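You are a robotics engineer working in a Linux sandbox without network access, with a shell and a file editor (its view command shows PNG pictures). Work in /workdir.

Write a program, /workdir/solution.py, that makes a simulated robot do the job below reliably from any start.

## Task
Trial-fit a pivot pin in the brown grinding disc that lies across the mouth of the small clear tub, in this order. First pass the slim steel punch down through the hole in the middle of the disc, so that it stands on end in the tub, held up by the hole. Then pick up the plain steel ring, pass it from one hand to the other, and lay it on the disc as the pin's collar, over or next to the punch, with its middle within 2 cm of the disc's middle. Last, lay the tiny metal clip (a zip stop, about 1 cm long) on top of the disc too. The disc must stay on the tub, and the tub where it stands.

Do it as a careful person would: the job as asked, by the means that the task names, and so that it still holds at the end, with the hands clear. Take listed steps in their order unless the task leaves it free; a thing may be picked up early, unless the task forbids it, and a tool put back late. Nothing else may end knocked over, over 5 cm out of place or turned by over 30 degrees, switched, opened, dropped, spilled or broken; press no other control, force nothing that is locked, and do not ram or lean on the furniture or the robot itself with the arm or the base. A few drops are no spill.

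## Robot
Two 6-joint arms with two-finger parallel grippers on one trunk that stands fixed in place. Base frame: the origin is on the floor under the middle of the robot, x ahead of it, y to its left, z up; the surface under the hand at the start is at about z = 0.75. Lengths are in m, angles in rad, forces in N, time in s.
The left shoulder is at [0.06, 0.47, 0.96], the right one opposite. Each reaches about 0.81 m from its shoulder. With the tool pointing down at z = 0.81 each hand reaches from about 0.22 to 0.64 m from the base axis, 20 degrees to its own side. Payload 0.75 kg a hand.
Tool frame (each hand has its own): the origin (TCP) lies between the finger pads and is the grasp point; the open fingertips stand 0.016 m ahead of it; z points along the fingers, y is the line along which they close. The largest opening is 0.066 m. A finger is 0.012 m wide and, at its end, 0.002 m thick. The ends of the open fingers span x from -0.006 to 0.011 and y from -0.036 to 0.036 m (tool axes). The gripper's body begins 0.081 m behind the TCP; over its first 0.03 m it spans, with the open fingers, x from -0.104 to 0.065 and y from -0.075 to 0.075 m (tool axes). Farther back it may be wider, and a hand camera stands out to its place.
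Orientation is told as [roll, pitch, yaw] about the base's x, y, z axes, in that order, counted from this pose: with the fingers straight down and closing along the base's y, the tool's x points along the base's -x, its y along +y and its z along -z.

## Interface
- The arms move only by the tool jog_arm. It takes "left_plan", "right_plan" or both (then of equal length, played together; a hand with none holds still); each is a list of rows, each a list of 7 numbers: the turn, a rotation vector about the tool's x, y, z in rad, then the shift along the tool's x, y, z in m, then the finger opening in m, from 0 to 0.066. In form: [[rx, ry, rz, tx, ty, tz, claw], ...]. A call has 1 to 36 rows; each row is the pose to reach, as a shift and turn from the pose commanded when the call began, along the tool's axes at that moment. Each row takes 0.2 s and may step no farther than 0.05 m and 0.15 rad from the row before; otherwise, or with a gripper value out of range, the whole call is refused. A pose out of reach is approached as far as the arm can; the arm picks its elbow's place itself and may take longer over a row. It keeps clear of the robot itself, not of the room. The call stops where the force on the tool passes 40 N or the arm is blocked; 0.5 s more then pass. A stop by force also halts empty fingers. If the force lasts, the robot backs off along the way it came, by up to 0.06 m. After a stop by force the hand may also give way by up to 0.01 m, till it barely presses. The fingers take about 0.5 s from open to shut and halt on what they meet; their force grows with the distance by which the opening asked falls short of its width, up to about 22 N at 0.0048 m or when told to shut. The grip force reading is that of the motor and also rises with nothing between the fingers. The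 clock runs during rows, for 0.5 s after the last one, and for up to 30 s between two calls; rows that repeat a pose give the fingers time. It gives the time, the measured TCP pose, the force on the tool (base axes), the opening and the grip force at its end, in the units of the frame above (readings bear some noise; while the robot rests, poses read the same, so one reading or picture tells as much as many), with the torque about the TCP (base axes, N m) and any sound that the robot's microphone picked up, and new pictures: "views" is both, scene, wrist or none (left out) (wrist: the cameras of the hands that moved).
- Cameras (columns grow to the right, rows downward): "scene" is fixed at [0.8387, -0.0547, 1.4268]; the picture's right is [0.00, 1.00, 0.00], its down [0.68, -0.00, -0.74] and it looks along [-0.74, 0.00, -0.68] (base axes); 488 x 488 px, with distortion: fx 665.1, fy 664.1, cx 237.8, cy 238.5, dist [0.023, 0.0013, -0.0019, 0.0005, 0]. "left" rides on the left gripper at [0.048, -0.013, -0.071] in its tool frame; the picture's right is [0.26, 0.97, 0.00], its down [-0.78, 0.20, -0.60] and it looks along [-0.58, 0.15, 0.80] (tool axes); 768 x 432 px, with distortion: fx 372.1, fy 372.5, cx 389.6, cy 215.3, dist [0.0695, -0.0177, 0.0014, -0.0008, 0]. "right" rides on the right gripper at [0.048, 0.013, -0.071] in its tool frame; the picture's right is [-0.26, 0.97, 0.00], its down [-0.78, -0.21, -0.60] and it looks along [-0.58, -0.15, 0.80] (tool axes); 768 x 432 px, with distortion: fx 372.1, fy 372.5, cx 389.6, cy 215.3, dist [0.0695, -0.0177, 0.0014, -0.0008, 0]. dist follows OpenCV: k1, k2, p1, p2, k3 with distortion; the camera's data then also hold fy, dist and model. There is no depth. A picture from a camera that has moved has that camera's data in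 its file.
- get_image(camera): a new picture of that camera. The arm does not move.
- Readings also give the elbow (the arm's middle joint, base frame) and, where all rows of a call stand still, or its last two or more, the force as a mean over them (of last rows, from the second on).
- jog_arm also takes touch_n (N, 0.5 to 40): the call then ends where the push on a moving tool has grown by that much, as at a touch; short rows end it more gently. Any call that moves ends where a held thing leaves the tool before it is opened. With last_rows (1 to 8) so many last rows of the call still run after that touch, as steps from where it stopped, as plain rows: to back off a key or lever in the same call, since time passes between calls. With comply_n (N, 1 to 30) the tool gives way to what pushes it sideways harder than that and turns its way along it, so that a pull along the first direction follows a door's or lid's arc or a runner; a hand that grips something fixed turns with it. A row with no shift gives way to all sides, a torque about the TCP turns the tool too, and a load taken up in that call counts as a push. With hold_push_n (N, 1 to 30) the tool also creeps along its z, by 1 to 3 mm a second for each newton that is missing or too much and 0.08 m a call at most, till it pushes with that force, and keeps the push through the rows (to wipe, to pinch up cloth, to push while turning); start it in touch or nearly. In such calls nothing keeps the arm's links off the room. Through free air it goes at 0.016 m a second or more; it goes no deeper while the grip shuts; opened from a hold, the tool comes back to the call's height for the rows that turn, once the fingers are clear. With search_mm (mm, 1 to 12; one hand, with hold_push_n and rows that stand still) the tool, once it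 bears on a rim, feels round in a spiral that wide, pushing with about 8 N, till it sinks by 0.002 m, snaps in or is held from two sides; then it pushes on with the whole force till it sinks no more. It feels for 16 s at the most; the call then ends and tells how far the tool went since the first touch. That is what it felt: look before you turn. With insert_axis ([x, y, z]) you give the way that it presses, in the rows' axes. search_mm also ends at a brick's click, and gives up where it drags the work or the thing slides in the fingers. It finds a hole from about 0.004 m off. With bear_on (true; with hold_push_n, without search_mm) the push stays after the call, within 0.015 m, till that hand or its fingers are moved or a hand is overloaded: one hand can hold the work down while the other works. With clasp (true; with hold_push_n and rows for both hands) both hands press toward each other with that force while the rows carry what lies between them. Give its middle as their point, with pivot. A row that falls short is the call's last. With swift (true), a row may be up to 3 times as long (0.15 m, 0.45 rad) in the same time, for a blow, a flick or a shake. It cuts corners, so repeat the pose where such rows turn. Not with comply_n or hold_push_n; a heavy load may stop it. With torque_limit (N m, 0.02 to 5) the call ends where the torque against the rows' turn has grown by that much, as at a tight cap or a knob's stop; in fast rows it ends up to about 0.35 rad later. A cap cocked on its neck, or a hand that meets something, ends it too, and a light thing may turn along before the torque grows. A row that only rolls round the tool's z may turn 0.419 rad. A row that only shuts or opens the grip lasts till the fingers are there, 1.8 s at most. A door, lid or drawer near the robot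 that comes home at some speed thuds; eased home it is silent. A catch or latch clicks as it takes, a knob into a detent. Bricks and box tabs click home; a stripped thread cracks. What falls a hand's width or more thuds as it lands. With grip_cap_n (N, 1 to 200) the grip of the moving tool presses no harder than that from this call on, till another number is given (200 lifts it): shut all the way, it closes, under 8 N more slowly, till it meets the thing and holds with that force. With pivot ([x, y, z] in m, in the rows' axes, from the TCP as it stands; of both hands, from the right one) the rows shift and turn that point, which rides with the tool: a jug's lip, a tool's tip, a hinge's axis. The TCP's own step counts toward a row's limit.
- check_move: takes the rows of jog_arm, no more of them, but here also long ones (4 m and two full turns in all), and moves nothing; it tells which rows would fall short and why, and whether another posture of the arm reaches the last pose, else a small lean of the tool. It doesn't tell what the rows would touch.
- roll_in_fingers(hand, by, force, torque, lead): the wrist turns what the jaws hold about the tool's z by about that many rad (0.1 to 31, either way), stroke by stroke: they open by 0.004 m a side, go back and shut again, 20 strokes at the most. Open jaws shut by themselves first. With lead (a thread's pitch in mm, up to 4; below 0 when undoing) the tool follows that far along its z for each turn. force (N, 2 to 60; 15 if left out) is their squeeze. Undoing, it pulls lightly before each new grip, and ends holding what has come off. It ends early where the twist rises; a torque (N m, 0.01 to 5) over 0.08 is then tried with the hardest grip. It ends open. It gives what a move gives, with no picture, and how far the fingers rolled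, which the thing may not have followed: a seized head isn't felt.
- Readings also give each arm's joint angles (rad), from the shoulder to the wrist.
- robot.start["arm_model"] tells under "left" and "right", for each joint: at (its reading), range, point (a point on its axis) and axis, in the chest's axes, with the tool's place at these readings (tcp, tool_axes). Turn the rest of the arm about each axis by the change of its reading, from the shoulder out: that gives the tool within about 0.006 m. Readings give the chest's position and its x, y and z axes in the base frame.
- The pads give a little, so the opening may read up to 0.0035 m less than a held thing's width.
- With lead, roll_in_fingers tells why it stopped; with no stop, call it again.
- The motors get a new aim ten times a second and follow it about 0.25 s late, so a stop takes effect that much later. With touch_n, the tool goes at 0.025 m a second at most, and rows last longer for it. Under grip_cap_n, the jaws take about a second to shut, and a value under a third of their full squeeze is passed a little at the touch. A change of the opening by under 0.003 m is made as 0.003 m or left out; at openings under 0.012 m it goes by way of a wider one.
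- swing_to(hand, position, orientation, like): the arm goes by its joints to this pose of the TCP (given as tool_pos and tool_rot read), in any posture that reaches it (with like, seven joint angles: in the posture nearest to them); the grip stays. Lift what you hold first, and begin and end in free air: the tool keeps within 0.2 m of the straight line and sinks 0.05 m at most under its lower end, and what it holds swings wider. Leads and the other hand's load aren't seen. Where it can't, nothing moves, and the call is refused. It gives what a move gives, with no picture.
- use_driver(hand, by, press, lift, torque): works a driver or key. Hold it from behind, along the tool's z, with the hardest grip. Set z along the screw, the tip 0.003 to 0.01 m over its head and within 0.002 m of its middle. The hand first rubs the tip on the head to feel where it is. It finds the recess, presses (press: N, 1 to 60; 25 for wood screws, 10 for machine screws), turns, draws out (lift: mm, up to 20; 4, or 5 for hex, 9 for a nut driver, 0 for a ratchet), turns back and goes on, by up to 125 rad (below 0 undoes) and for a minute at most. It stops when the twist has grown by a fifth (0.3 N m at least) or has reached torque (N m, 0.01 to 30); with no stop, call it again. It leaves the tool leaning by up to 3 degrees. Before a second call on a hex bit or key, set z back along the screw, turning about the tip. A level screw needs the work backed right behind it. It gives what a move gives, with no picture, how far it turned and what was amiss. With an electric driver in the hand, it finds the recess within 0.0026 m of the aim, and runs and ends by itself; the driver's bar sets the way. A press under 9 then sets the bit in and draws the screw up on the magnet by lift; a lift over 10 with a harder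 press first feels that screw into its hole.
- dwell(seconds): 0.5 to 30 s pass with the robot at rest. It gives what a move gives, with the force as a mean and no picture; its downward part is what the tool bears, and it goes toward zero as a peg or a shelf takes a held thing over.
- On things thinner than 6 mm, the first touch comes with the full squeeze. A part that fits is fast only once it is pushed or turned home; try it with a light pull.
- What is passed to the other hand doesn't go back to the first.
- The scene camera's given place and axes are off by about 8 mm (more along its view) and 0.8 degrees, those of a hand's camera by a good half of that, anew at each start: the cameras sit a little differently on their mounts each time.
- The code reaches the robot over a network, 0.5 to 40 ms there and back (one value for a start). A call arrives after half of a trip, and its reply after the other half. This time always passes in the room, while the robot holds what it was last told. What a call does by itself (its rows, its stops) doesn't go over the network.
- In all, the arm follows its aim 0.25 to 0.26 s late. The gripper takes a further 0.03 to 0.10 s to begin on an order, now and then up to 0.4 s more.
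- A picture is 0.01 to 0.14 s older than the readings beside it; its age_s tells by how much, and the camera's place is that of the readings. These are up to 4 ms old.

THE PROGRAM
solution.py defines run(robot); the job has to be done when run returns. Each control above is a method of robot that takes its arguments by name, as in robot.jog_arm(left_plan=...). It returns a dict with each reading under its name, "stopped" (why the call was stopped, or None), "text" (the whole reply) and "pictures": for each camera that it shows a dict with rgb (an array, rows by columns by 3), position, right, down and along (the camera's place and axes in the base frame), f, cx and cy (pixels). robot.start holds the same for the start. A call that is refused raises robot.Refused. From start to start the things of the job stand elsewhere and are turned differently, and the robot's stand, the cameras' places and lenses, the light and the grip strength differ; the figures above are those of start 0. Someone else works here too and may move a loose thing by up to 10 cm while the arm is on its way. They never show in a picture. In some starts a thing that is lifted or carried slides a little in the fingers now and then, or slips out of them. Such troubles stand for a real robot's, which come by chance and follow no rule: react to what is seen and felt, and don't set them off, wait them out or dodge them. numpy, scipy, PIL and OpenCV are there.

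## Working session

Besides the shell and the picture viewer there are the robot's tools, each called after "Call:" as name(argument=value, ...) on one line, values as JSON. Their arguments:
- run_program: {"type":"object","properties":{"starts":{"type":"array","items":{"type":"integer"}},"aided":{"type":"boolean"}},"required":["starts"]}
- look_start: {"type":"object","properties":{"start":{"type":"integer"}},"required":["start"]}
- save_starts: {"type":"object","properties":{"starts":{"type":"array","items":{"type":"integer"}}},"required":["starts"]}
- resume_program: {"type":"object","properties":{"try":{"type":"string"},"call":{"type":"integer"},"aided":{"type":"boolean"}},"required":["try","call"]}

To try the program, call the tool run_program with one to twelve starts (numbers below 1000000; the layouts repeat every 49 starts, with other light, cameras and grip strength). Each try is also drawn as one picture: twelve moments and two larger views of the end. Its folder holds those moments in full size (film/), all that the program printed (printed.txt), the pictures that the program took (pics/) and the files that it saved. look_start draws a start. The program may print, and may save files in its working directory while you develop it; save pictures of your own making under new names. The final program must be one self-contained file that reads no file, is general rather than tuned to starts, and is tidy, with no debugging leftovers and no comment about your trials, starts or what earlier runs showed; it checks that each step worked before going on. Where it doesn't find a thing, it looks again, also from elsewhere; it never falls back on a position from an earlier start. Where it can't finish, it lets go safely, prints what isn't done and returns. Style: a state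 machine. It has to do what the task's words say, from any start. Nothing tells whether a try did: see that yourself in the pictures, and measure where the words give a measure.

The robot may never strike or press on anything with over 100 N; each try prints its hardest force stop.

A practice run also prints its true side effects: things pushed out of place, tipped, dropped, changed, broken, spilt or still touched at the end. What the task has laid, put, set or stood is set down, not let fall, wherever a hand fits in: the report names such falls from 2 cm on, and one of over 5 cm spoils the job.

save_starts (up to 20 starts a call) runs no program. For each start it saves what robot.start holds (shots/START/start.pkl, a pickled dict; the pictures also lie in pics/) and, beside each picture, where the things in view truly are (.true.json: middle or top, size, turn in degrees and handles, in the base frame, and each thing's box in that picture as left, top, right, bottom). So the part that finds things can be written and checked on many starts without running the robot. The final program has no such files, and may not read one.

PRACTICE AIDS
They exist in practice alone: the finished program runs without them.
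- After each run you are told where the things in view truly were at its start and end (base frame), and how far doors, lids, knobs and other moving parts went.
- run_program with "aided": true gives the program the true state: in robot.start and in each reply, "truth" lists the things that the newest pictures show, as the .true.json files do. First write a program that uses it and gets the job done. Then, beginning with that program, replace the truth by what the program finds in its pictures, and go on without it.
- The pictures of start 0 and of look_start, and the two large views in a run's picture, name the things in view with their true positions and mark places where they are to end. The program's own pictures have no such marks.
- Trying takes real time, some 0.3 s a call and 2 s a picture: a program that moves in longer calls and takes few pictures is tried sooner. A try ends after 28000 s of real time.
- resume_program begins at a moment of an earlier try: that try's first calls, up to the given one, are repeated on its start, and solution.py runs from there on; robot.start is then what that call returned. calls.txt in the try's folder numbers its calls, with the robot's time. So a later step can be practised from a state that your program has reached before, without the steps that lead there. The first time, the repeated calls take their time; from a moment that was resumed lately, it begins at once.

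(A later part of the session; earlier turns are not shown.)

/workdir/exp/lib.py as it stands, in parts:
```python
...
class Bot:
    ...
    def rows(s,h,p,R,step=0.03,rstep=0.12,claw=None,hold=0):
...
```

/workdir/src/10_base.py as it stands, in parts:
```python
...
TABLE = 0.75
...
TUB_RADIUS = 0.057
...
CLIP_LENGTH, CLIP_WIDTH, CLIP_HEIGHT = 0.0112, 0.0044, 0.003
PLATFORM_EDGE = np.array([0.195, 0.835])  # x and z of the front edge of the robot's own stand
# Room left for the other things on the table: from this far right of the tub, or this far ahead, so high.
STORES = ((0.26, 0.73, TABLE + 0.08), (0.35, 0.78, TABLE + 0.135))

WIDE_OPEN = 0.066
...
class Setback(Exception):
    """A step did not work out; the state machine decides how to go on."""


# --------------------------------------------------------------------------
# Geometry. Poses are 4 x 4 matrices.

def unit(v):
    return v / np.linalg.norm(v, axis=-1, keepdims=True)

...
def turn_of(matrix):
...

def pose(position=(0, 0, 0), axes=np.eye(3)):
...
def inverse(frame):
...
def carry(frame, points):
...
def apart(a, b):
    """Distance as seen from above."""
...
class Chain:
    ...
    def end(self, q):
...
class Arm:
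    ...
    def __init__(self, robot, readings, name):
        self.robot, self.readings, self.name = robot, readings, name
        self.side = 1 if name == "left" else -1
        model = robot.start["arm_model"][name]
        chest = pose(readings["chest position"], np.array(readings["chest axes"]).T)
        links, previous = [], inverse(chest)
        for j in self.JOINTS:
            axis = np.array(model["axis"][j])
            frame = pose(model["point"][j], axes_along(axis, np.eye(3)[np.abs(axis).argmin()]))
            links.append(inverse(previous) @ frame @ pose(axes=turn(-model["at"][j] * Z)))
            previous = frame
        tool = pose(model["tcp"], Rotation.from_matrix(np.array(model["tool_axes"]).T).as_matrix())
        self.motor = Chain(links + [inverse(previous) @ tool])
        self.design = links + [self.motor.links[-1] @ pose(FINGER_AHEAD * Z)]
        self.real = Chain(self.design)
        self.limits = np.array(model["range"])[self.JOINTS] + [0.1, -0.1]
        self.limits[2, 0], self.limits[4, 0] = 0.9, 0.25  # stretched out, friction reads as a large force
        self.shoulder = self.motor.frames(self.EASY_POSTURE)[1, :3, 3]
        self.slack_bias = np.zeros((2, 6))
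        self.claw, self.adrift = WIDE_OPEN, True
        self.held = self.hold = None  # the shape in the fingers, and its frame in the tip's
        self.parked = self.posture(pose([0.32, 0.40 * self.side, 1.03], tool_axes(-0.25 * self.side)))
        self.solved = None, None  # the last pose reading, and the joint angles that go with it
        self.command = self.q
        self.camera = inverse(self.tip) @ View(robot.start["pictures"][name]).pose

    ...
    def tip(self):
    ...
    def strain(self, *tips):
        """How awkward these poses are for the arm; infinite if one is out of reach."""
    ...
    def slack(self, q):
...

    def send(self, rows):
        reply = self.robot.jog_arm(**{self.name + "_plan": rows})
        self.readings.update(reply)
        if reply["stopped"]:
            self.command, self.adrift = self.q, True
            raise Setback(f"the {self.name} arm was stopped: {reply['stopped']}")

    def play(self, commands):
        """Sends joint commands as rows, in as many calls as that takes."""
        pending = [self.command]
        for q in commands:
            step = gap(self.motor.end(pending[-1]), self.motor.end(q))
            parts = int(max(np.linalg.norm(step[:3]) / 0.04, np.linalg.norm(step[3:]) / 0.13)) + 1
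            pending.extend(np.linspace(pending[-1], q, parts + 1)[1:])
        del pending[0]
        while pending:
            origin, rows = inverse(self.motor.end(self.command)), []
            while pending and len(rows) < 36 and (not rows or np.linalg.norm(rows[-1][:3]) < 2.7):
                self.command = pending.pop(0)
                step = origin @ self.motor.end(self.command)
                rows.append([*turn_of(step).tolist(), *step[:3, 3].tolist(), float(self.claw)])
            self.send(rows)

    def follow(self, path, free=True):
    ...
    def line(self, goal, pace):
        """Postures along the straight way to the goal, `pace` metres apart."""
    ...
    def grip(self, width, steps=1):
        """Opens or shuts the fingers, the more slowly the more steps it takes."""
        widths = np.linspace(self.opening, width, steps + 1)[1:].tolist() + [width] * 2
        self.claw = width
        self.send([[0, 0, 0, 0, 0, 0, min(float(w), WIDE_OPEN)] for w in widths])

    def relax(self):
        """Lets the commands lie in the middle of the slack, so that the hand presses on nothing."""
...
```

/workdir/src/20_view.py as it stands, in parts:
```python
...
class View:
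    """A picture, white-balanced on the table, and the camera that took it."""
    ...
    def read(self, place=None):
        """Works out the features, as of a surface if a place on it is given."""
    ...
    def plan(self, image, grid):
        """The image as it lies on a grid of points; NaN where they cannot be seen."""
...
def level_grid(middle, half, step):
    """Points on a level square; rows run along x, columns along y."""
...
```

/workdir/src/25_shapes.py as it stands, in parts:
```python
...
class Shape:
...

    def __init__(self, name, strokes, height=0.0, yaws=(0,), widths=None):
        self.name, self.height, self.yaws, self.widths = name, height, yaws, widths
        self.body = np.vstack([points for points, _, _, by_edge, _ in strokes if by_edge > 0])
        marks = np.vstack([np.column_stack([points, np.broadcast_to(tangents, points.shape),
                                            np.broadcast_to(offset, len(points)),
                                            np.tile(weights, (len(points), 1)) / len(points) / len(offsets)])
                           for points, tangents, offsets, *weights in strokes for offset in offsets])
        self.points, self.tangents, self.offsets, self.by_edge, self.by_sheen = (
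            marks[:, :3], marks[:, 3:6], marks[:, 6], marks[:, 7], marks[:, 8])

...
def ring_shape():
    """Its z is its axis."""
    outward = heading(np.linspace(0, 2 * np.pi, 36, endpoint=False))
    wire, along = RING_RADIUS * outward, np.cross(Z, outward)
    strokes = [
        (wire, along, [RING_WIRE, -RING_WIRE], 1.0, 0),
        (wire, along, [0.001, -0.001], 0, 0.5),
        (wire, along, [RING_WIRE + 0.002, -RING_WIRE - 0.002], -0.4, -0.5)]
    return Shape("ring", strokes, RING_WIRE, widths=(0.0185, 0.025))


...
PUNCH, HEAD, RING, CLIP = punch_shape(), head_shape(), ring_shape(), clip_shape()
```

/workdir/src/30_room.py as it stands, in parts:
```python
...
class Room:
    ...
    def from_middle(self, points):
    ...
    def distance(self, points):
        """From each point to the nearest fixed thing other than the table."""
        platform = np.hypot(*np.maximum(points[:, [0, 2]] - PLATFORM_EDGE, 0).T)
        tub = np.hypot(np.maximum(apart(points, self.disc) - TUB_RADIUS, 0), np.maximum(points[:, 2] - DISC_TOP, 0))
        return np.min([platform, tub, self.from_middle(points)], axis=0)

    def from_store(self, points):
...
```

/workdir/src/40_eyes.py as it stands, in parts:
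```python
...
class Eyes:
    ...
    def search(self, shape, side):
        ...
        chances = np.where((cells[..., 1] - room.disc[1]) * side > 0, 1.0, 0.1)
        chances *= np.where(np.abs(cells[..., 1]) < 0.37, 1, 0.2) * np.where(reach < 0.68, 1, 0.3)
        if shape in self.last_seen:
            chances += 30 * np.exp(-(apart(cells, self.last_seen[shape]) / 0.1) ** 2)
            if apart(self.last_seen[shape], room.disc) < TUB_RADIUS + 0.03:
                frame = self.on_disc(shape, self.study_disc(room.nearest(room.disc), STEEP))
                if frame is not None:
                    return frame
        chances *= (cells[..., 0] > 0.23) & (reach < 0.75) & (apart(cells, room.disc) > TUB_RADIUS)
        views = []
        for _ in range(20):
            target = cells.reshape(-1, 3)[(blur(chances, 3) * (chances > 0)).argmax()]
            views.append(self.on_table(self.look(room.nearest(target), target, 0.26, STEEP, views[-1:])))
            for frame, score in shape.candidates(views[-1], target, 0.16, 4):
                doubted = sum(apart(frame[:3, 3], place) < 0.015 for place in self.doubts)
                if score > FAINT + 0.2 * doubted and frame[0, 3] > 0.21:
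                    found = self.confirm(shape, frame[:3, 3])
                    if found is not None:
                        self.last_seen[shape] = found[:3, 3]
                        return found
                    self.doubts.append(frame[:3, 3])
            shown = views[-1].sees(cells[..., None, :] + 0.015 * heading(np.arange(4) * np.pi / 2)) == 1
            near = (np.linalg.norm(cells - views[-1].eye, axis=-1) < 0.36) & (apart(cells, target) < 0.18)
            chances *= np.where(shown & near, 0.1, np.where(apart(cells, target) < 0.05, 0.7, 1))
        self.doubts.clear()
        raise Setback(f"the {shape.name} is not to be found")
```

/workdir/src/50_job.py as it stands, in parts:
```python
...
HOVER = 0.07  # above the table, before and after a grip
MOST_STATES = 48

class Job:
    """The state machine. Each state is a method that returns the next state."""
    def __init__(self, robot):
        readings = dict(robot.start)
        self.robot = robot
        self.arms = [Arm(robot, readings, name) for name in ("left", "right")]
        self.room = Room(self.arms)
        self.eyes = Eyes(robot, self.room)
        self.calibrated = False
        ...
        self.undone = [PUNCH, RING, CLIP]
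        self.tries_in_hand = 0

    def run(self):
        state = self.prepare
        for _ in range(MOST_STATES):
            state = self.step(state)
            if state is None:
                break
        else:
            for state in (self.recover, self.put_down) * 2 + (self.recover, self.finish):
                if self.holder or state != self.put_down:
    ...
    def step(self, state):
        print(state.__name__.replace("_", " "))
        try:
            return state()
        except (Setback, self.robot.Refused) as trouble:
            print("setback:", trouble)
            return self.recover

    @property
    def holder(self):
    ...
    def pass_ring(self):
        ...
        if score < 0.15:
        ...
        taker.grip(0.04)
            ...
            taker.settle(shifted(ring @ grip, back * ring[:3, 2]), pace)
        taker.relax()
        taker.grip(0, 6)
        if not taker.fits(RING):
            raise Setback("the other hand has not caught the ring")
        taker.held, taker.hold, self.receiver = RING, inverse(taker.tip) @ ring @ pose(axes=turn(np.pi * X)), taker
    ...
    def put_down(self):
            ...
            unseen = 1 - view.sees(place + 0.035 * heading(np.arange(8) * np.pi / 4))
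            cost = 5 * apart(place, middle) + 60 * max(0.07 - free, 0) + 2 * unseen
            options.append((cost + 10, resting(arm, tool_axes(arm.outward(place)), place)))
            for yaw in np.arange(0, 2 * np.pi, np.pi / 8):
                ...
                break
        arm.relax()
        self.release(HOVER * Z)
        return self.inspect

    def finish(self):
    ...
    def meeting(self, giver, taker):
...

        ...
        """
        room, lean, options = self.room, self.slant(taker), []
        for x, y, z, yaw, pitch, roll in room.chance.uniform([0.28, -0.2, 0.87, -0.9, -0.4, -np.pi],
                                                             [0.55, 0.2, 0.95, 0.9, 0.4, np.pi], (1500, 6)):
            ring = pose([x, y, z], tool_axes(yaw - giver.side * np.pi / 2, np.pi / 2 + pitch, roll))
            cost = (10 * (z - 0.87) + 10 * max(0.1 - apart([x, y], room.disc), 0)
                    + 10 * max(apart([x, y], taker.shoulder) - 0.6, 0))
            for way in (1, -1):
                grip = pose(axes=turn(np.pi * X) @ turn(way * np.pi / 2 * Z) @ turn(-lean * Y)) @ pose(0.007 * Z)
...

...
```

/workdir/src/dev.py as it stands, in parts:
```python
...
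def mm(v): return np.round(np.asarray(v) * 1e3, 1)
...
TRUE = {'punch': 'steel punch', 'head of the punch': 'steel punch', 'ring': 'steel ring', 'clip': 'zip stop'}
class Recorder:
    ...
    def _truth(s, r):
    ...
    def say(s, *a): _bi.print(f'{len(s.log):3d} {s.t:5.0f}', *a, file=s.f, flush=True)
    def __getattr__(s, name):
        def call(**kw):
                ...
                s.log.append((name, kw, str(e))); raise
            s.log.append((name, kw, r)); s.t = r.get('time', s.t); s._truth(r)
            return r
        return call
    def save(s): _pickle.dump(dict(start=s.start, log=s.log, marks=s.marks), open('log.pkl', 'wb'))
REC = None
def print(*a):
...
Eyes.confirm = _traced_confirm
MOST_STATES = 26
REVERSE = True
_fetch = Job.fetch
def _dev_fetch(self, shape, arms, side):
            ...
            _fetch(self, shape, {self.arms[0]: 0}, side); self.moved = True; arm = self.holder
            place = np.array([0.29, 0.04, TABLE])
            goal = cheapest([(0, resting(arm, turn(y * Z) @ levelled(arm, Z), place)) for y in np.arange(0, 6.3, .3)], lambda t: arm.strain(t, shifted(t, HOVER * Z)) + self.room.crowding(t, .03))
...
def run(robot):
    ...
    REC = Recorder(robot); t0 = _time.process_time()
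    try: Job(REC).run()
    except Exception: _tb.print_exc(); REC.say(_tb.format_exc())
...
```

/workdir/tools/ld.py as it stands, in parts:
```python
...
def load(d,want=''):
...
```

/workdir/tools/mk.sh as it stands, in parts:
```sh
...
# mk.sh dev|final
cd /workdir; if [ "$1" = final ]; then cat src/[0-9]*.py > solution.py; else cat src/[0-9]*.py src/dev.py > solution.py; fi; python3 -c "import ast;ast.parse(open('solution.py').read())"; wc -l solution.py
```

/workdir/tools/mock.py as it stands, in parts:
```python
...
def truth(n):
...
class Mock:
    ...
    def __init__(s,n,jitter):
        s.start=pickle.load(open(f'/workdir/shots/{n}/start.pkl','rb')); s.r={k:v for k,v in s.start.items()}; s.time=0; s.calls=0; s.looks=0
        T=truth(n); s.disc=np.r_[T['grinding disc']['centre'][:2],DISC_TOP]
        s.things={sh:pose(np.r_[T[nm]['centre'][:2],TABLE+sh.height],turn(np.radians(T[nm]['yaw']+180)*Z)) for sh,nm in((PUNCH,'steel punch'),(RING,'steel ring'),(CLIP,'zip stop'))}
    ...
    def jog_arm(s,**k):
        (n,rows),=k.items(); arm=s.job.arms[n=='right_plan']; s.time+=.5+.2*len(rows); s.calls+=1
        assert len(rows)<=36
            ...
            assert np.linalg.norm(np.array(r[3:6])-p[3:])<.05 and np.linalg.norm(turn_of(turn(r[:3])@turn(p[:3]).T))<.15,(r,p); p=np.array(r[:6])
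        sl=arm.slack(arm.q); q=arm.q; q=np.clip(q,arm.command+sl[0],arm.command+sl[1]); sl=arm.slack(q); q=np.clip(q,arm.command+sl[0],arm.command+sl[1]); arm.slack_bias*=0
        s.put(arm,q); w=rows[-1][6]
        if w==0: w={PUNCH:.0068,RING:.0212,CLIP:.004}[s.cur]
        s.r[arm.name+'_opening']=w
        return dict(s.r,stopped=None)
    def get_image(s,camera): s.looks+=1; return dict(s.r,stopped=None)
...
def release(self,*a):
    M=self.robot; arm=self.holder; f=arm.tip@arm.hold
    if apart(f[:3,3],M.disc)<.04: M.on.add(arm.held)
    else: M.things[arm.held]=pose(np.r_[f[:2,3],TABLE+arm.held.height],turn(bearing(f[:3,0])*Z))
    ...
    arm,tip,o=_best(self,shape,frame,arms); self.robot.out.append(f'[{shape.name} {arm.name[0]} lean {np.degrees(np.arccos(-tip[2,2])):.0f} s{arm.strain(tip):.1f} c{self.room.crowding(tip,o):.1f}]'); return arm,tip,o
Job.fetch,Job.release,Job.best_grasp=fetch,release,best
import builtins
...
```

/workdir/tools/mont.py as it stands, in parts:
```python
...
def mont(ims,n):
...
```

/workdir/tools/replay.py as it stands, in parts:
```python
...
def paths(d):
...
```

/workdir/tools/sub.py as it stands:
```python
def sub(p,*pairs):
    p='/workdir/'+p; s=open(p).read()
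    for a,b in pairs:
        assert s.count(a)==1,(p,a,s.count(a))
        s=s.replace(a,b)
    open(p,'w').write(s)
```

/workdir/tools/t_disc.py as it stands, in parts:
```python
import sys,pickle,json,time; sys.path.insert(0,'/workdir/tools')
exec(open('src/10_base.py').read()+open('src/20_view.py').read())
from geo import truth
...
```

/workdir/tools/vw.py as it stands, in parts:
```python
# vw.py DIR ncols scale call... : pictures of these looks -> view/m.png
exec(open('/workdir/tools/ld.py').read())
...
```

```bash
cd /workdir && cat > /tmp/t.py <<'E'
import sys; sys.argv=['x']
exec(open('/workdir/tools/mock.py').read())
ims=[]
for n in (0,7,33,16,4,26):
    S=pickle.load(open(f'shots/{n}/start.pkl','rb')); d=np.r_[truth(n)['grinding disc']['centre'][:2],TABLE]
    g=level_grid(d+[.1,.05,0],.6,.003); acc=np.zeros(g.shape)
    for c in('left','right','scene'):
        v=View(S['pictures'][c]); p=v.plan(v.rgb,g); ok=np.isfinite(p[...,0])&(((g-v.eye)@v.pose[:3,2])>0)
        if c!='scene': ok&=p.mean(-1)>.25
        acc[ok]=p[ok]
    im=np.uint8(np.clip(acc[::-1,::-1,::-1]*200,0,255)).copy()
    for k in range(-5,7):
        r=int(200-(k*.1-.1)/.003); c=int(200-(k*.1-.05)/.003)
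        cv2.line(im,(0,r),(8,r),(0,0,255)); cv2.putText(im,str(k),(10,r+4),0,.35,(0,0,255)); cv2.line(im,(c,0),(c,8),(0,0,255)); cv2.putText(im,str(k),(c-4,20),0,.35,(0,0,255))
    ims.append(im)
cv2.imwrite('view/m.png',mont(ims,3))
E
python3 /tmp/t.py
```

```text
(no output)
```

View /workdir/view/m.png

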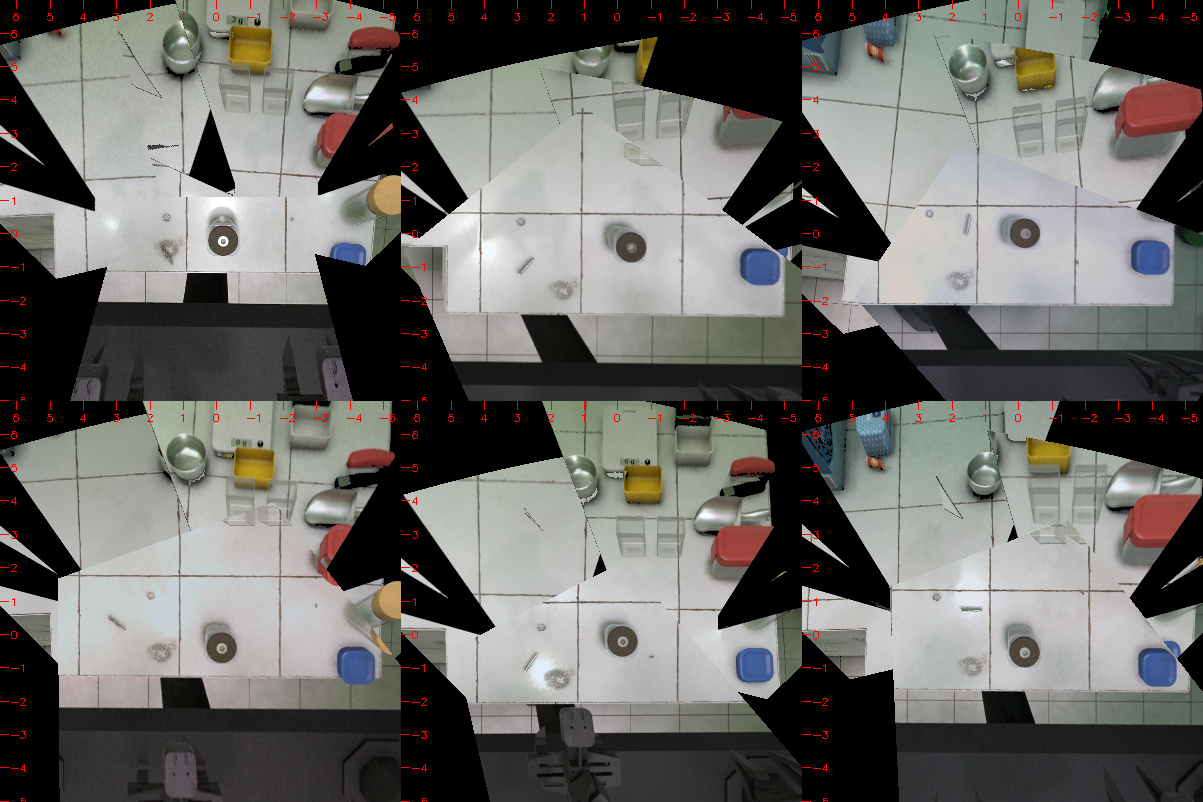

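```bash
cd /workdir && cat > /tmp/t.py <<'E'
exec(open('/workdir/tools/ld.py').read())
L=pickle.load(open('runs/013_start33/log.pkl','rb'))
for i in range(154,214):
    n,kw,r=L['log'][i]
    if n=='get_image': continue
    if isinstance(r,str): print(i+1,list(kw),r); continue
    a='left' if 'left_plan' in kw or kw.get('hand')=='left' else 'right'
    if a=='left' or i<170: print(i+1,n,a,len(list(kw.values())[0]),'t %.1f'%r['time'],np.array(r[a+'_tool_pos']),np.delete(r[a+'_joint angles'],2),[l for l in r['text'].split('\n')[18:] if 'chest' not in l and 'allow' not in l and 'elbow' not in l][:2])
print(np.array(L['start']['arm_model']['left']['range']))
E
python3 /tmp/t.py | cut -c1-260
```

```text
156 jog_arm left 36 t 476.8 [0.19 0.44 0.9 ] [ 0.54 -0.46  2.61 -0.22  1.24  0.37] []
157 jog_arm left 3 t 477.9 [0.18 0.44 0.9 ] [ 0.54 -0.47  2.63 -0.23  1.24  0.38] []
159 jog_arm left 19 t 479.4 [0.18 0.45 0.9 ] [ 0.53 -0.46  2.63 -0.23  1.24  0.36] []
160 jog_arm left 24 t 481.0 [0.18 0.45 0.9 ] [ 0.53 -0.46  2.63 -0.23  1.24  0.36] []
161 jog_arm right 29 t 487.4 [ 0.56 -0.34  0.91] [ 0.25  0.63  1.14 -0.01  1.38 -0.08] []
163 jog_arm left 24 t 488.8 [0.18 0.45 0.9 ] [ 0.53 -0.46  2.63 -0.22  1.24  0.36] []
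164 jog_arm left 24 t 490.4 [0.18 0.45 0.9 ] [ 0.53 -0.46  2.63 -0.22  1.24  0.36] []
165 jog_arm right 20 t 495.0 [ 0.5  -0.03  0.9 ] [0.73 0.65 1.26 0.23 0.68 1.36] []
167 jog_arm left 24 t 496.5 [0.18 0.45 0.9 ] [ 0.53 -0.46  2.63 -0.22  1.24  0.36] []
168 jog_arm left 24 t 498.1 [0.18 0.45 0.9 ] [ 0.53 -0.46  2.63 -0.22  1.24  0.36] []
169 jog_arm right 15 t 501.6 [0.46 0.   0.86] [ 1.03  0.79  1.15 -0.7   0.88  1.86] []
171 jog_arm left 24 t 502.7 [0.18 0.45 0.9 ] [ 0.53 -0.46  2.63 -0.22  1.24  0.36] []
172 jog_arm left 24 t 504.3 [0.18 0.45 0.9 ] [ 0.53 -0.46  2.63 -0.22  1.24  0.36] []
176 jog_arm left 36 t 519.3 [0.18 0.45 0.9 ] [ 0.54 -0.46  2.63 -0.22  1.24  0.36] []
177 jog_arm left 17 t 523.2 [0.18 0.29 0.87] [ 1.11 -0.01  2.31 -0.15  1.18  0.7 ] []
179 jog_arm left 27 t 525.9 [0.15 0.36 0.87] [ 1.04 -0.14  2.5  -0.11  1.23  0.79] []
181 jog_arm left 36 t 527.9 [0.15 0.36 0.87] [ 1.04 -0.14  2.51 -0.11  1.23  0.78] []
182 jog_arm left 2 t 528.9 [0.15 0.36 0.87] [ 1.04 -0.14  2.51 -0.11  1.23  0.78] []
184 ['left_plan'] row 15 steps farther than a row can; nothing moved
185 jog_arm left 36 t 532.6 [0.01 0.09 1.07] [ 1.91  0.45  1.06 -0.46  2.18  0.96] []
186 jog_arm left 11 t 533.4 [0.01 0.09 1.07] [ 1.91  0.45  1.06 -0.47  2.19  0.95] []
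187 jog_arm left 36 t 535.8 [-0.05  0.06  0.93] [ 1.85  0.84  0.84 -0.03  2.19  1.03] []
188 jog_arm left 17 t 539.8 [-0.05  0.13  0.97] [ 1.96  0.53  1.28 -0.2   2.07  1.22] []
191 jog_arm left 36 t 548.9 [-0.09  0.03  0.87] [1.82 1.   0.72 0.2  2.06 1.13] []
192 jog_arm left 18 t 550.9 [-0.09  0.06  0.89] [1.89 0.98 0.78 0.08 2.19 1.16] []
193 jog_arm left 36 t 554.2 [0.02 0.07 0.87] [1.52 0.66 1.35 0.29 1.71 1.44] []
194 jog_arm left 36 t 557.3 [-0.09  0.08  0.92] [1.71 0.88 0.98 0.59 2.19 1.81] []
195 jog_arm left 36 t 560.3 [-0.07  0.04  0.87] [1.72 0.86 0.99 0.34 1.9  2.29] []
196 jog_arm left 21 t 561.6 [-0.01  0.04  0.87] [1.64 0.79 1.09 0.23 1.85 2.2 ] []
200 jog_arm left 34 t 577.4 [-0.11  0.1   0.98] [1.89 0.68 0.99 0.28 2.18 2.84] []
202 jog_arm left 36 t 579.7 [-0.1   0.09  0.97] [1.89 0.67 1.   0.19 2.13 2.99] []
203 jog_arm left 20 t 580.6 [-0.12  0.09  0.99] [1.9  0.68 0.93 0.31 2.19 2.99] []
205 ['left_plan'] row 2 steps farther than a row can; nothing moved
206 jog_arm left 36 t 583.3 [-0.07  0.1   0.99] [1.87 0.59 1.09 0.06 2.12 2.99] []
207 jog_arm left 34 t 587.8 [-0.08  0.01  0.87] [1.7  0.73 1.19 0.41 1.51 2.  ] []
208 jog_arm left 36 t 590.4 [-0.13  0.04  0.95] [1.78 0.95 0.64 0.65 2.19 2.82] []
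209 jog_arm left 25 t 596.0 [-0.14  0.11  0.88] [1.91 0.68 1.32 0.36 1.73 2.28] []
212 jog_arm left 36 t 604.0 [-0.15  0.12  0.89] [1.91 0.73 1.22 0.45 1.87 2.46] ['stops so far: 1, the hardest at 50 N', "stopped in row 4 (left hand): the force on the tool passed its limit at 50 N (the readings are from after the stop) (hand on the robot's b
213 swing_to left 4 t 604.8 [-0.15  0.12  0.89] [1.91 0.72 1.24 0.43 1.87 2.44] ['stops so far: 1, the hardest at 50 N']
214 ['left_plan'] row 1 steps farther than a row can; nothing moved
[[-3.05  3.05]
 [-1.82  1.22]
 [ 0.    0.  ]
 [ 0.03  3.11]
 [-3.05  3.05]
 [-1.83  2.2 ]
 [-3.05  3.05]]
```

```bash
cd /workdir && cat > /tmp/t.py <<'E'
exec(open('/workdir/tools/replay.py').read())
L,arms,out=paths('runs/013_start33')
print(L['log'][158][2]['text'][-420:]); print(L['log'][158][2].keys())
for i,a,qs,r in out:
    if 150<i<162: print(i,a.name,qs[-1],np.delete(r[a.name+'_joint angles'],2))
import collections
for d in sorted(glob.glob('runs/01[23]_*')):
    if d.endswith('33'): continue
    L,arms,out=paths(d); e=np.array([np.delete(r[a.name+'_joint angles'],2)-qs[-1] for i,a,qs,r in out if not r['stopped']])
    print(d,np.abs(e).max(0)*1000,[ (out[k][0]) for k in np.nonzero(np.abs(e).max(1)>.06)[0]][:8])
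E
python3 /tmp/t.py | cut -c1-400
```

```text
t: [-0.003, -0.01, 0.244]
right_wrist_force: [4.5, 2.2, -1.6]
right_wrist_torque: [-0.04, -0.16, 0.0]
right_opening: 0.066
right_gripper_force: 0.0
right_joint angles: [0.26, -0.3, 0.0, 1.92, -0.003, 1.513, 0.016]
right_elbow: [0.029, -0.4782, 1.2639]
left joints allow a turn about the tool's z of: [0.0, -0.698]
chest position: [-0.0001, -0.0002, 0.9598]
chest axes: [[1.0, 0.0, 0.0], [0.0, 1.0, 0.0], [0.0, 0.0, 1.0]]
dict_keys(['stopped', 'text', 'time', 'left_tool_pos', 'left_tool_rot', 'left_wrist_force', 'left_wrist_torque', 'left_opening', 'left_gripper_force', 'left_joint angles', 'left_elbow', 'left hand out of reach, approached as far as the arm can', 'right_tool_pos', 'right_tool_rot', 'right_wrist_force', 'right_wrist_torque', 'right_opening', 'right_gripper_force', 'right_joint angles', 'right_elbow'
151 right [ 0.3  -0.23  2.41  0.39  1.03 -0.35] [ 0.29 -0.23  2.4   0.39  1.04 -0.34]
153 right [ 0.26 -0.32  1.91 -0.    1.51  0.02] [ 0.26 -0.29  1.93 -0.01  1.51  0.02]
154 left [ 0.65  0.57  1.28  0.38  1.29 -0.19] [ 0.67  0.62  1.22  0.36  1.32 -0.18]
156 left [ 0.53 -0.52  2.65 -0.22  1.25  0.39] [ 0.54 -0.46  2.61 -0.22  1.24  0.37]
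157 left [ 0.53 -0.53  2.66 -0.22  1.25  0.39] [ 0.54 -0.47  2.63 -0.23  1.24  0.38]
159 left [ 0.23 -0.32  1.98  0.02  1.52 -0.  ] [ 0.53 -0.46  2.63 -0.23  1.24  0.36]
160 left [ 0.13 -0.26  1.98  0.02  1.52 -0.14] [ 0.53 -0.46  2.63 -0.23  1.24  0.36]
161 right [ 0.25  0.62  1.13 -0.02  1.38 -0.08] [ 0.25  0.63  1.14 -0.01  1.38 -0.08]
runs/012_start2 [ 8.62 57.17 23.12 16.55 13.64 19.75] []
runs/012_start3 [ 7.02 52.08 16.18 14.3  16.88 14.18] []
runs/012_start4 [ 7.67 65.56 25.47 23.21 15.26 15.41] [126, 127, 131]
runs/012_start5 [ 7.12 53.44 26.2  17.68 13.94 17.63] []
runs/012_start6 [ 5.93 51.84 23.44 17.79 12.5  15.44] []
runs/012_start7 [ 8.17 54.71 17.84 31.65 14.54 36.39] []
runs/013_start16 [12.35 57.65 22.64 15.75 15.31 17.85] []
runs/013_start17 [ 7.39 55.49 22.48 16.42 14.97 10.48] []
runs/013_start4 [ 7.26 58.45 27.04 39.14 16.35 37.96] []
```

View /workdir/runs/012_start7/film/00_0s.png

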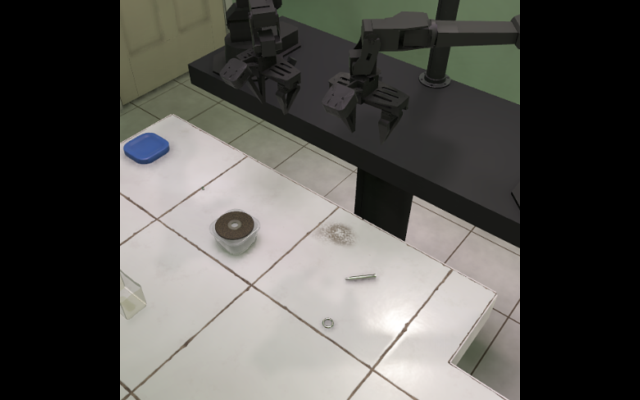

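```bash
cd /workdir && python3 - <<'E'
exec(open('tools/sub.py').read())
sub('src/10_base.py',
("""PLATFORM_EDGE = np.array([0.195, 0.835])  # x and z of the front edge of the robot's own stand
""","""PLATFORM_EDGE = np.array([0.195, 0.835])  # x and z of the front edge of the robot's own stand
BASE_RADIUS = 0.1  # of the foot of each arm
WELL_ON_TABLE = 0.44  # nearer to the robot than this, a thing that falls may go over the table's edge
"""),
('''    """A step did not work out; the state machine decides how to go on."""
''','''    """A step did not work out; the state machine decides how to go on."""
    weight = 1  # what it takes of the state machine's patience


class Lost(Setback):
    """A search of the whole table was in vain."""
    weight = 14
'''),
("""        self.limits[2, 0], self.limits[4, 0] = 0.9, 0.25  # stretched out, friction reads as a large force
""","""        self.limits[2] = 0.9, 2.4  # stretched out, friction reads as a large force; folded, it meets itself
        self.limits[4, 0] = 0.25
"""),
("""    def send(self, rows):
        reply = self.robot.jog_arm(**{self.name + "_plan": rows})
        self.readings.update(reply)
        if reply["stopped"]:
            self.command, self.adrift = self.q, True
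            raise Setback(f"the {self.name} arm was stopped: {reply['stopped']}")
""","""    def send(self, rows, command):
        \"\"\"Plays rows that end at a joint command, and makes sure that the arm has followed.\"\"\"
        reply = self.robot.jog_arm(**{self.name + "_plan": rows}, grip_cap_n=self.squeeze)
        self.readings.update(reply)
        self.command = command
        if reply["stopped"] or "out of reach" in reply["text"] or np.abs(self.q - command).max() > 0.2:
            self.command, self.adrift = self.q, True
            raise Setback(f"the {self.name} arm was stopped: {reply['stopped'] or 'it fell short'}")
"""),
("""                self.command = pending.pop(0)
                step = origin @ self.motor.end(self.command)
                rows.append([*turn_of(step).tolist(), *step[:3, 3].tolist(), float(self.claw)])
            self.send(rows)
""","""                command = pending.pop(0)
                step = origin @ self.motor.end(command)
                rows.append([*turn_of(step).tolist(), *step[:3, 3].tolist(), float(self.claw)])
            self.send(rows, command)
"""),
("""        self.send([[0, 0, 0, 0, 0, 0, min(float(w), WIDE_OPEN)] for w in widths])
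""","""        self.send([[0, 0, 0, 0, 0, 0, min(float(w), WIDE_OPEN)] for w in widths], self.command)
"""),
("""        self.claw, self.adrift = WIDE_OPEN, True
""","""        self.claw, self.squeeze, self.adrift = WIDE_OPEN, 200, True
"""))
sub('src/30_room.py',
("""        return np.min([platform, tub, self.from_middle(points)], axis=0)
""","""        bases = [apart(points, arm.shoulder) - BASE_RADIUS for arm in self.arms]
        return np.min([platform, tub, self.from_middle(points), *bases], axis=0)
"""))
sub('src/40_eyes.py',
("""        chances *= (cells[..., 0] > 0.23) & (reach < 0.75) & (apart(cells, room.disc) > TUB_RADIUS)
""","""        chances *= (cells[..., 0] > 0.25) & (np.abs(cells[..., 1] - room.home[1]) < 0.48) & (reach < 0.75)
        chances *= apart(cells, room.disc) > TUB_RADIUS
"""),
("""        raise Setback(f"the {shape.name} is not to be found")""","""        raise Lost(f"the {shape.name} is not to be found")"""))
sub('src/50_job.py',
("MOST_STATES = 48","PATIENCE = 56  # in states"),
("""        self.tries_in_hand = 0

    def run(self):
        state = self.prepare
        for _ in range(MOST_STATES):
            state = self.step(state)
            if state is None:
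                break
        else:
""","""        self.tries_in_hand = 0
        self.patience = PATIENCE

    def run(self):
        state = self.prepare
        while state and self.patience > 0:
            state = self.step(state)
        if state:
"""),
("""        print(state.__name__.replace("_", " "))
        try:
            return state()
        except (Setback, self.robot.Refused) as trouble:
            print("setback:", trouble)
""","""        print(state.__name__.replace("_", " "))
        self.patience -= 1
        try:
            return state()
        except (Setback, self.robot.Refused) as trouble:
            print("setback:", trouble)
            self.patience -= getattr(trouble, "weight", 1) - 1
"""),
("""            cost = 5 * apart(place, middle) + 60 * max(0.07 - free, 0) + 2 * unseen
""","""            cost = (5 * apart(place, middle) + 60 * max(0.07 - free, 0) + 2 * unseen
                    + 20 * max(WELL_ON_TABLE - place[0], 0))
"""),
("""room.chance.uniform([0.28, -0.2, 0.87, -0.9, -0.4, -np.pi],
                                                             [0.55, 0.2, 0.95, 0.9, 0.4, np.pi], (1500, 6)):""",
"""room.chance.uniform([0.36, -0.2, 0.87, -0.9, -0.4, -np.pi],
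                                                             [0.58, 0.2, 0.95, 0.9, 0.4, np.pi], (1500, 6)):"""),
("""                    + 10 * max(apart([x, y], taker.shoulder) - 0.6, 0))
""","""                    + 10 * max(apart([x, y], taker.shoulder) - 0.6, 0) + 15 * max(WELL_ON_TABLE - x, 0))
"""),
("""        taker.relax()
        taker.grip(0, 6)
""","""        taker.relax()
        taker.squeeze = RING.squeeze
        taker.grip(0, 6)
"""),
("""        arm.relax()
        arm.grip(0, 6)
""","""        arm.relax()
        arm.squeeze = shape.squeeze
        arm.grip(0, 6)
"""))
sub('src/25_shapes.py',
("yaws=(0,), widths=None):\n        self.name, self.height, self.yaws, self.widths = name, height, yaws, widths\n","yaws=(0,), widths=None, squeeze=200):\n        self.name, self.height, self.yaws, self.widths, self.squeeze = name, height, yaws, widths, squeeze\n"),
("widths=(0.0185, 0.025))","widths=(0.0185, 0.025), squeeze=8)"))
sub('src/dev.py',("MOST_STATES = 26\nREVERSE = True","PATIENCE = 30\nREVERSE = False"),("place = np.array([0.29, 0.04, TABLE])","place = self.room.disc * [1, 1, 0] + [0.02, -0.11, TABLE]"),
("""            s.log.append((name, kw, r)); s.t = r.get('time', s.t); s._truth(r)
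""","""            s.log.append((name, kw, r)); s.t = r.get('time', s.t); s._truth(r)
            if name == 'jog_arm': s.in_hand(r)
"""),
("""    def save(s):""","""    def in_hand(s, r):
        job = getattr(s, 'job', None); arm = job and job.holder
        if not arm or TRUE[arm.held.name] not in s.last_truth or 'grinding disc' not in s.truth: return
        arm.readings.update(r); t = s.last_truth[TRUE[arm.held.name]]
        p = carry(inverse(arm.tip), t['centre'] + np.r_[job.room.disc[:2] - s.truth['grinding disc']['centre'][:2], 0])
        old = getattr(s, 'old', (None, None))
        if old[0] != (arm.name, arm.held) or np.linalg.norm(old[1] - p) > .0022:
            s.say('  in hand', arm.held.name, mm(p), 'believed', mm(arm.hold[:3, 3]), 'open', mm(arm.opening)); s.old = (arm.name, arm.held), p
    def save(s):"""),
("    try: Job(REC).run()","    try: REC.job = Job(REC); REC.job.run()"))
sub('tools/mock.py',("(n,rows),=k.items();","k.pop('grip_cap_n',0); (n,rows),=k.items();"),("        s.r[arm.name+'_opening']=w\n        return dict(s.r,stopped=None)","        s.r[arm.name+'_opening']=w\n        return dict(s.r,stopped=None,text='')"),
("    M=self.robot; arm=self.holder; f=arm.tip@arm.hold\n","    M=self.robot; arm=self.holder; f=arm.tip@arm.hold\n"),
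("Job.fetch,Job.release,Job.best_grasp=fetch,release,best","_meet=Job.meeting\ndef meet(self,g,t):\n    o,gr=_meet(self,g,t); self.robot.out.append(f'meet {np.int32(100*(o@g.hold)[:3,3])} s{g.strain(o)+t.strain(o@g.hold@gr):.1f}'); return o,gr\nJob.meeting=meet\nJob.fetch,Job.release,Job.best_grasp=fetch,release,best"))
E
(python3 tools/mock.py 0 4 5 19 28 29 > /tmp/m1.txt 2>&1 & python3 tools/mock.py 7 23 33 16 39 10 > /tmp/m2.txt 2>&1; wait); cat /tmp/m1.txt /tmp/m2.txt; tools/mk.sh dev
```

```text
0 setback: the left arm was stopped: it fell short setback: the left arm was stopped: it fell short setback: the left arm was stopped: it fell short setback: the left arm was stopped: it fell short setback: the left arm was stopped: it fell short setback: the left arm was stopped: it fell short setback: the left arm was stopped: i | t 280 calls 84 looks 56 cpu 15
4 setback: the left arm was stopped: it fell short setback: the left arm was stopped: it fell short setback: the left arm was stopped: it fell short setback: the left arm was stopped: it fell short setback: the left arm was stopped: it fell short setback: the left arm was stopped: it fell short setback: the left arm was stopped: i | t 293 calls 84 looks 56 cpu 19
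5 setback: the left arm was stopped: it fell short setback: the left arm was stopped: it fell short setback: the left arm was stopped: it fell short setback: the left arm was stopped: it fell short setback: the left arm was stopped: it fell short setback: the left arm was stopped: it fell short setback: the left arm was stopped: i | t 270 calls 84 looks 56 cpu 17
19 setback: the left arm was stopped: it fell short setback: the left arm was stopped: it fell short setback: the left arm was stopped: it fell short setback: the left arm was stopped: it fell short setback: the left arm was stopped: it fell short setback: the left arm was stopped: it fell short setback: the left arm was stopped: i | t 279 calls 84 looks 56 cpu 19
28 setback: the left arm was stopped: it fell short setback: the left arm was stopped: it fell short setback: the left arm was stopped: it fell short setback: the left arm was stopped: it fell short setback: the left arm was stopped: it fell short setback: the left arm was stopped: it fell short setback: the left arm was stopped: i | t 288 calls 84 looks 56 cpu 26
29 setback: the left arm was stopped: it fell short setback: the left arm was stopped: it fell short setback: the left arm was stopped: it fell short setback: the left arm was stopped: it fell short setback: the left arm was stopped: it fell short setback: the left arm was stopped: it fell short setback: the left arm was stopped: i | t 269 calls 84 looks 56 cpu 19
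7 setback: the left arm was stopped: it fell short setback: the left arm was stopped: it fell short setback: the left arm was stopped: it fell short setback: the left arm was stopped: it fell short setback: the left arm was stopped: it fell short setback: the left arm was stopped: it fell short setback: the left arm was stopped: i | t 292 calls 84 looks 56 cpu 15
23 setback: the left arm was stopped: it fell short setback: the left arm was stopped: it fell short setback: the left arm was stopped: it fell short setback: the left arm was stopped: it fell short setback: the left arm was stopped: it fell short setback: the left arm was stopped: it fell short setback: the left arm was stopped: i | t 285 calls 84 looks 56 cpu 20
33 setback: the left arm was stopped: it fell short setback: the left arm was stopped: it fell short setback: the left arm was stopped: it fell short setback: the left arm was stopped: it fell short setback: the left arm was stopped: it fell short setback: the left arm was stopped: it fell short setback: the left arm was stopped: i | t 277 calls 84 looks 56 cpu 21
16 setback: the left arm was stopped: it fell short setback: the left arm was stopped: it fell short setback: the left arm was stopped: it fell short setback: the left arm was stopped: it fell short setback: the left arm was stopped: it fell short setback: the left arm was stopped: it fell short setback: the left arm was stopped: i | t 278 calls 84 looks 56 cpu 21
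39 setback: the left arm was stopped: it fell short setback: the left arm was stopped: it fell short setback: the left arm was stopped: it fell short setback: the left arm was stopped: it fell short setback: the left arm was stopped: it fell short setback: the left arm was stopped: it fell short setback: the left arm was stopped: i | t 271 calls 84 looks 56 cpu 18
10 setback: the left arm was stopped: it fell short setback: the left arm was stopped: it fell short setback: the left arm was stopped: it fell short setback: the left arm was stopped: it fell short setback: the left arm was stopped: it fell short setback: the left arm was stopped: it fell short setback: the left arm was stopped: i | t 270 calls 84 looks 56 cpu 18
1716 solution.py
```

```bash
cd /workdir && python3 - <<'E'
exec(open('tools/sub.py').read())
sub('tools/mock.py',("        sl=arm.slack(arm.q); q=arm.q; q=np.clip(q,arm.command+sl[0],arm.command+sl[1]); sl=arm.slack(q); q=np.clip(q,arm.command+sl[0],arm.command+sl[1]); arm.slack_bias*=0",
"        c=sys._getframe(1).f_locals['command']; sl=arm.slack(arm.q); q=arm.q; q=np.clip(q,c+sl[0],c+sl[1]); sl=arm.slack(q); q=np.clip(q,c+sl[0],c+sl[1]); arm.slack_bias*=0"))
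E
(python3 tools/mock.py 0 4 5 19 28 29 > /tmp/m1.txt 2>&1 & python3 tools/mock.py 7 23 33 16 39 10 > /tmp/m2.txt 2>&1; wait); cat /tmp/m1.txt /tmp/m2.txt | cut -c1-220
```

```text
0 [punch l lean 20 s0.0 c0.0] l:0.0 [ring l lean 0 s0.0 c0.0] meet [50 -4 90] s0.4 r:0.0 [clip r lean 0 s0.0 c0.0] r:0.0 all done | t 411 calls 120 looks 46 cpu 25
4 [punch l lean 16 s0.2 c0.1] l:0.2 [ring l lean 4 s0.0 c0.0] meet [50 -4 89] s0.4 r:0.0 [clip r lean 0 s0.0 c0.0] r:0.0 all done | t 436 calls 122 looks 46 cpu 25
5 [punch l lean 20 s0.0 c0.0] l:0.0 [ring l lean 0 s0.0 c0.0] meet [ 44 -14  93] s0.4 r:0.1 [clip r lean 20 s0.0 c0.1] r:0.0 all done | t 441 calls 124 looks 45 cpu 21
19 [punch l lean 12 s0.0 c0.1] l:0.1 [ring l lean 4 s0.0 c0.0] meet [47 -6 90] s0.5 r:0.0 [clip r lean 4 s0.0 c0.4] r:0.0 all done | t 435 calls 122 looks 48 cpu 24
28 [punch l lean 20 s0.1 c0.0] l:0.1 [ring l lean 24 s0.1 c0.0] meet [46 -3 91] s0.4 r:0.0 [clip r lean 8 s0.0 c0.2] r:0.0 all done | t 443 calls 122 looks 46 cpu 25
29 [punch l lean 12 s0.1 c0.2] l:0.1 [ring l lean 0 s0.0 c0.0] meet [50 -7 92] s0.4 r:0.1 [clip r lean 0 s0.0 c0.5] r:0.0 all done | t 450 calls 126 looks 48 cpu 25
7 [punch l lean 20 s0.3 c0.0] l:0.2 [ring l lean 8 s0.0 c0.0] meet [44 -4 88] s0.4 r:0.2 [clip r lean 0 s0.0 c0.0] r:0.0 all done | t 488 calls 132 looks 48 cpu 27
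23 [punch l lean 20 s0.0 c0.0] l:0.1 [ring l lean 8 s0.0 c0.0] meet [42  0 89] s0.5 r:0.1 [clip r lean 36 s0.3 c0.3] r:0.0 all done | t 479 calls 131 looks 49 cpu 27
33 [punch l lean 25 s0.0 c0.0] l:0.0 [ring l lean 4 s0.1 c0.0] meet [44  1 89] s0.2 r:0.1 [clip r lean 0 s0.0 c0.0] r:0.0 all done | t 435 calls 124 looks 46 cpu 25
16 [punch l lean 20 s0.0 c0.0] l:0.0 [ring l lean 0 s0.0 c0.0] meet [50 -4 89] s0.4 r:0.0 [clip r lean 0 s0.0 c0.8] r:0.0 all done | t 443 calls 125 looks 49 cpu 27
39 [punch l lean 20 s0.0 c0.0] l:0.0 [ring l lean 0 s0.0 c0.0] meet [51 -6 92] s0.3 r:0.1 [clip r lean 24 s0.0 c0.0] r:0.0 all done | t 491 calls 133 looks 51 cpu 24
10 [punch l lean 0 s0.0 c0.0] put down l:0.0 [punch l lean 16 s0.0 c0.0] l:0.0 [ring l lean 4 s0.0 c0.0] meet [45 -9 91] s0.3 r:0.1 [clip r lean 0 s0.0 c0.0] r:0.0 all done | t 523 calls 152 looks 53 cpu 25
```

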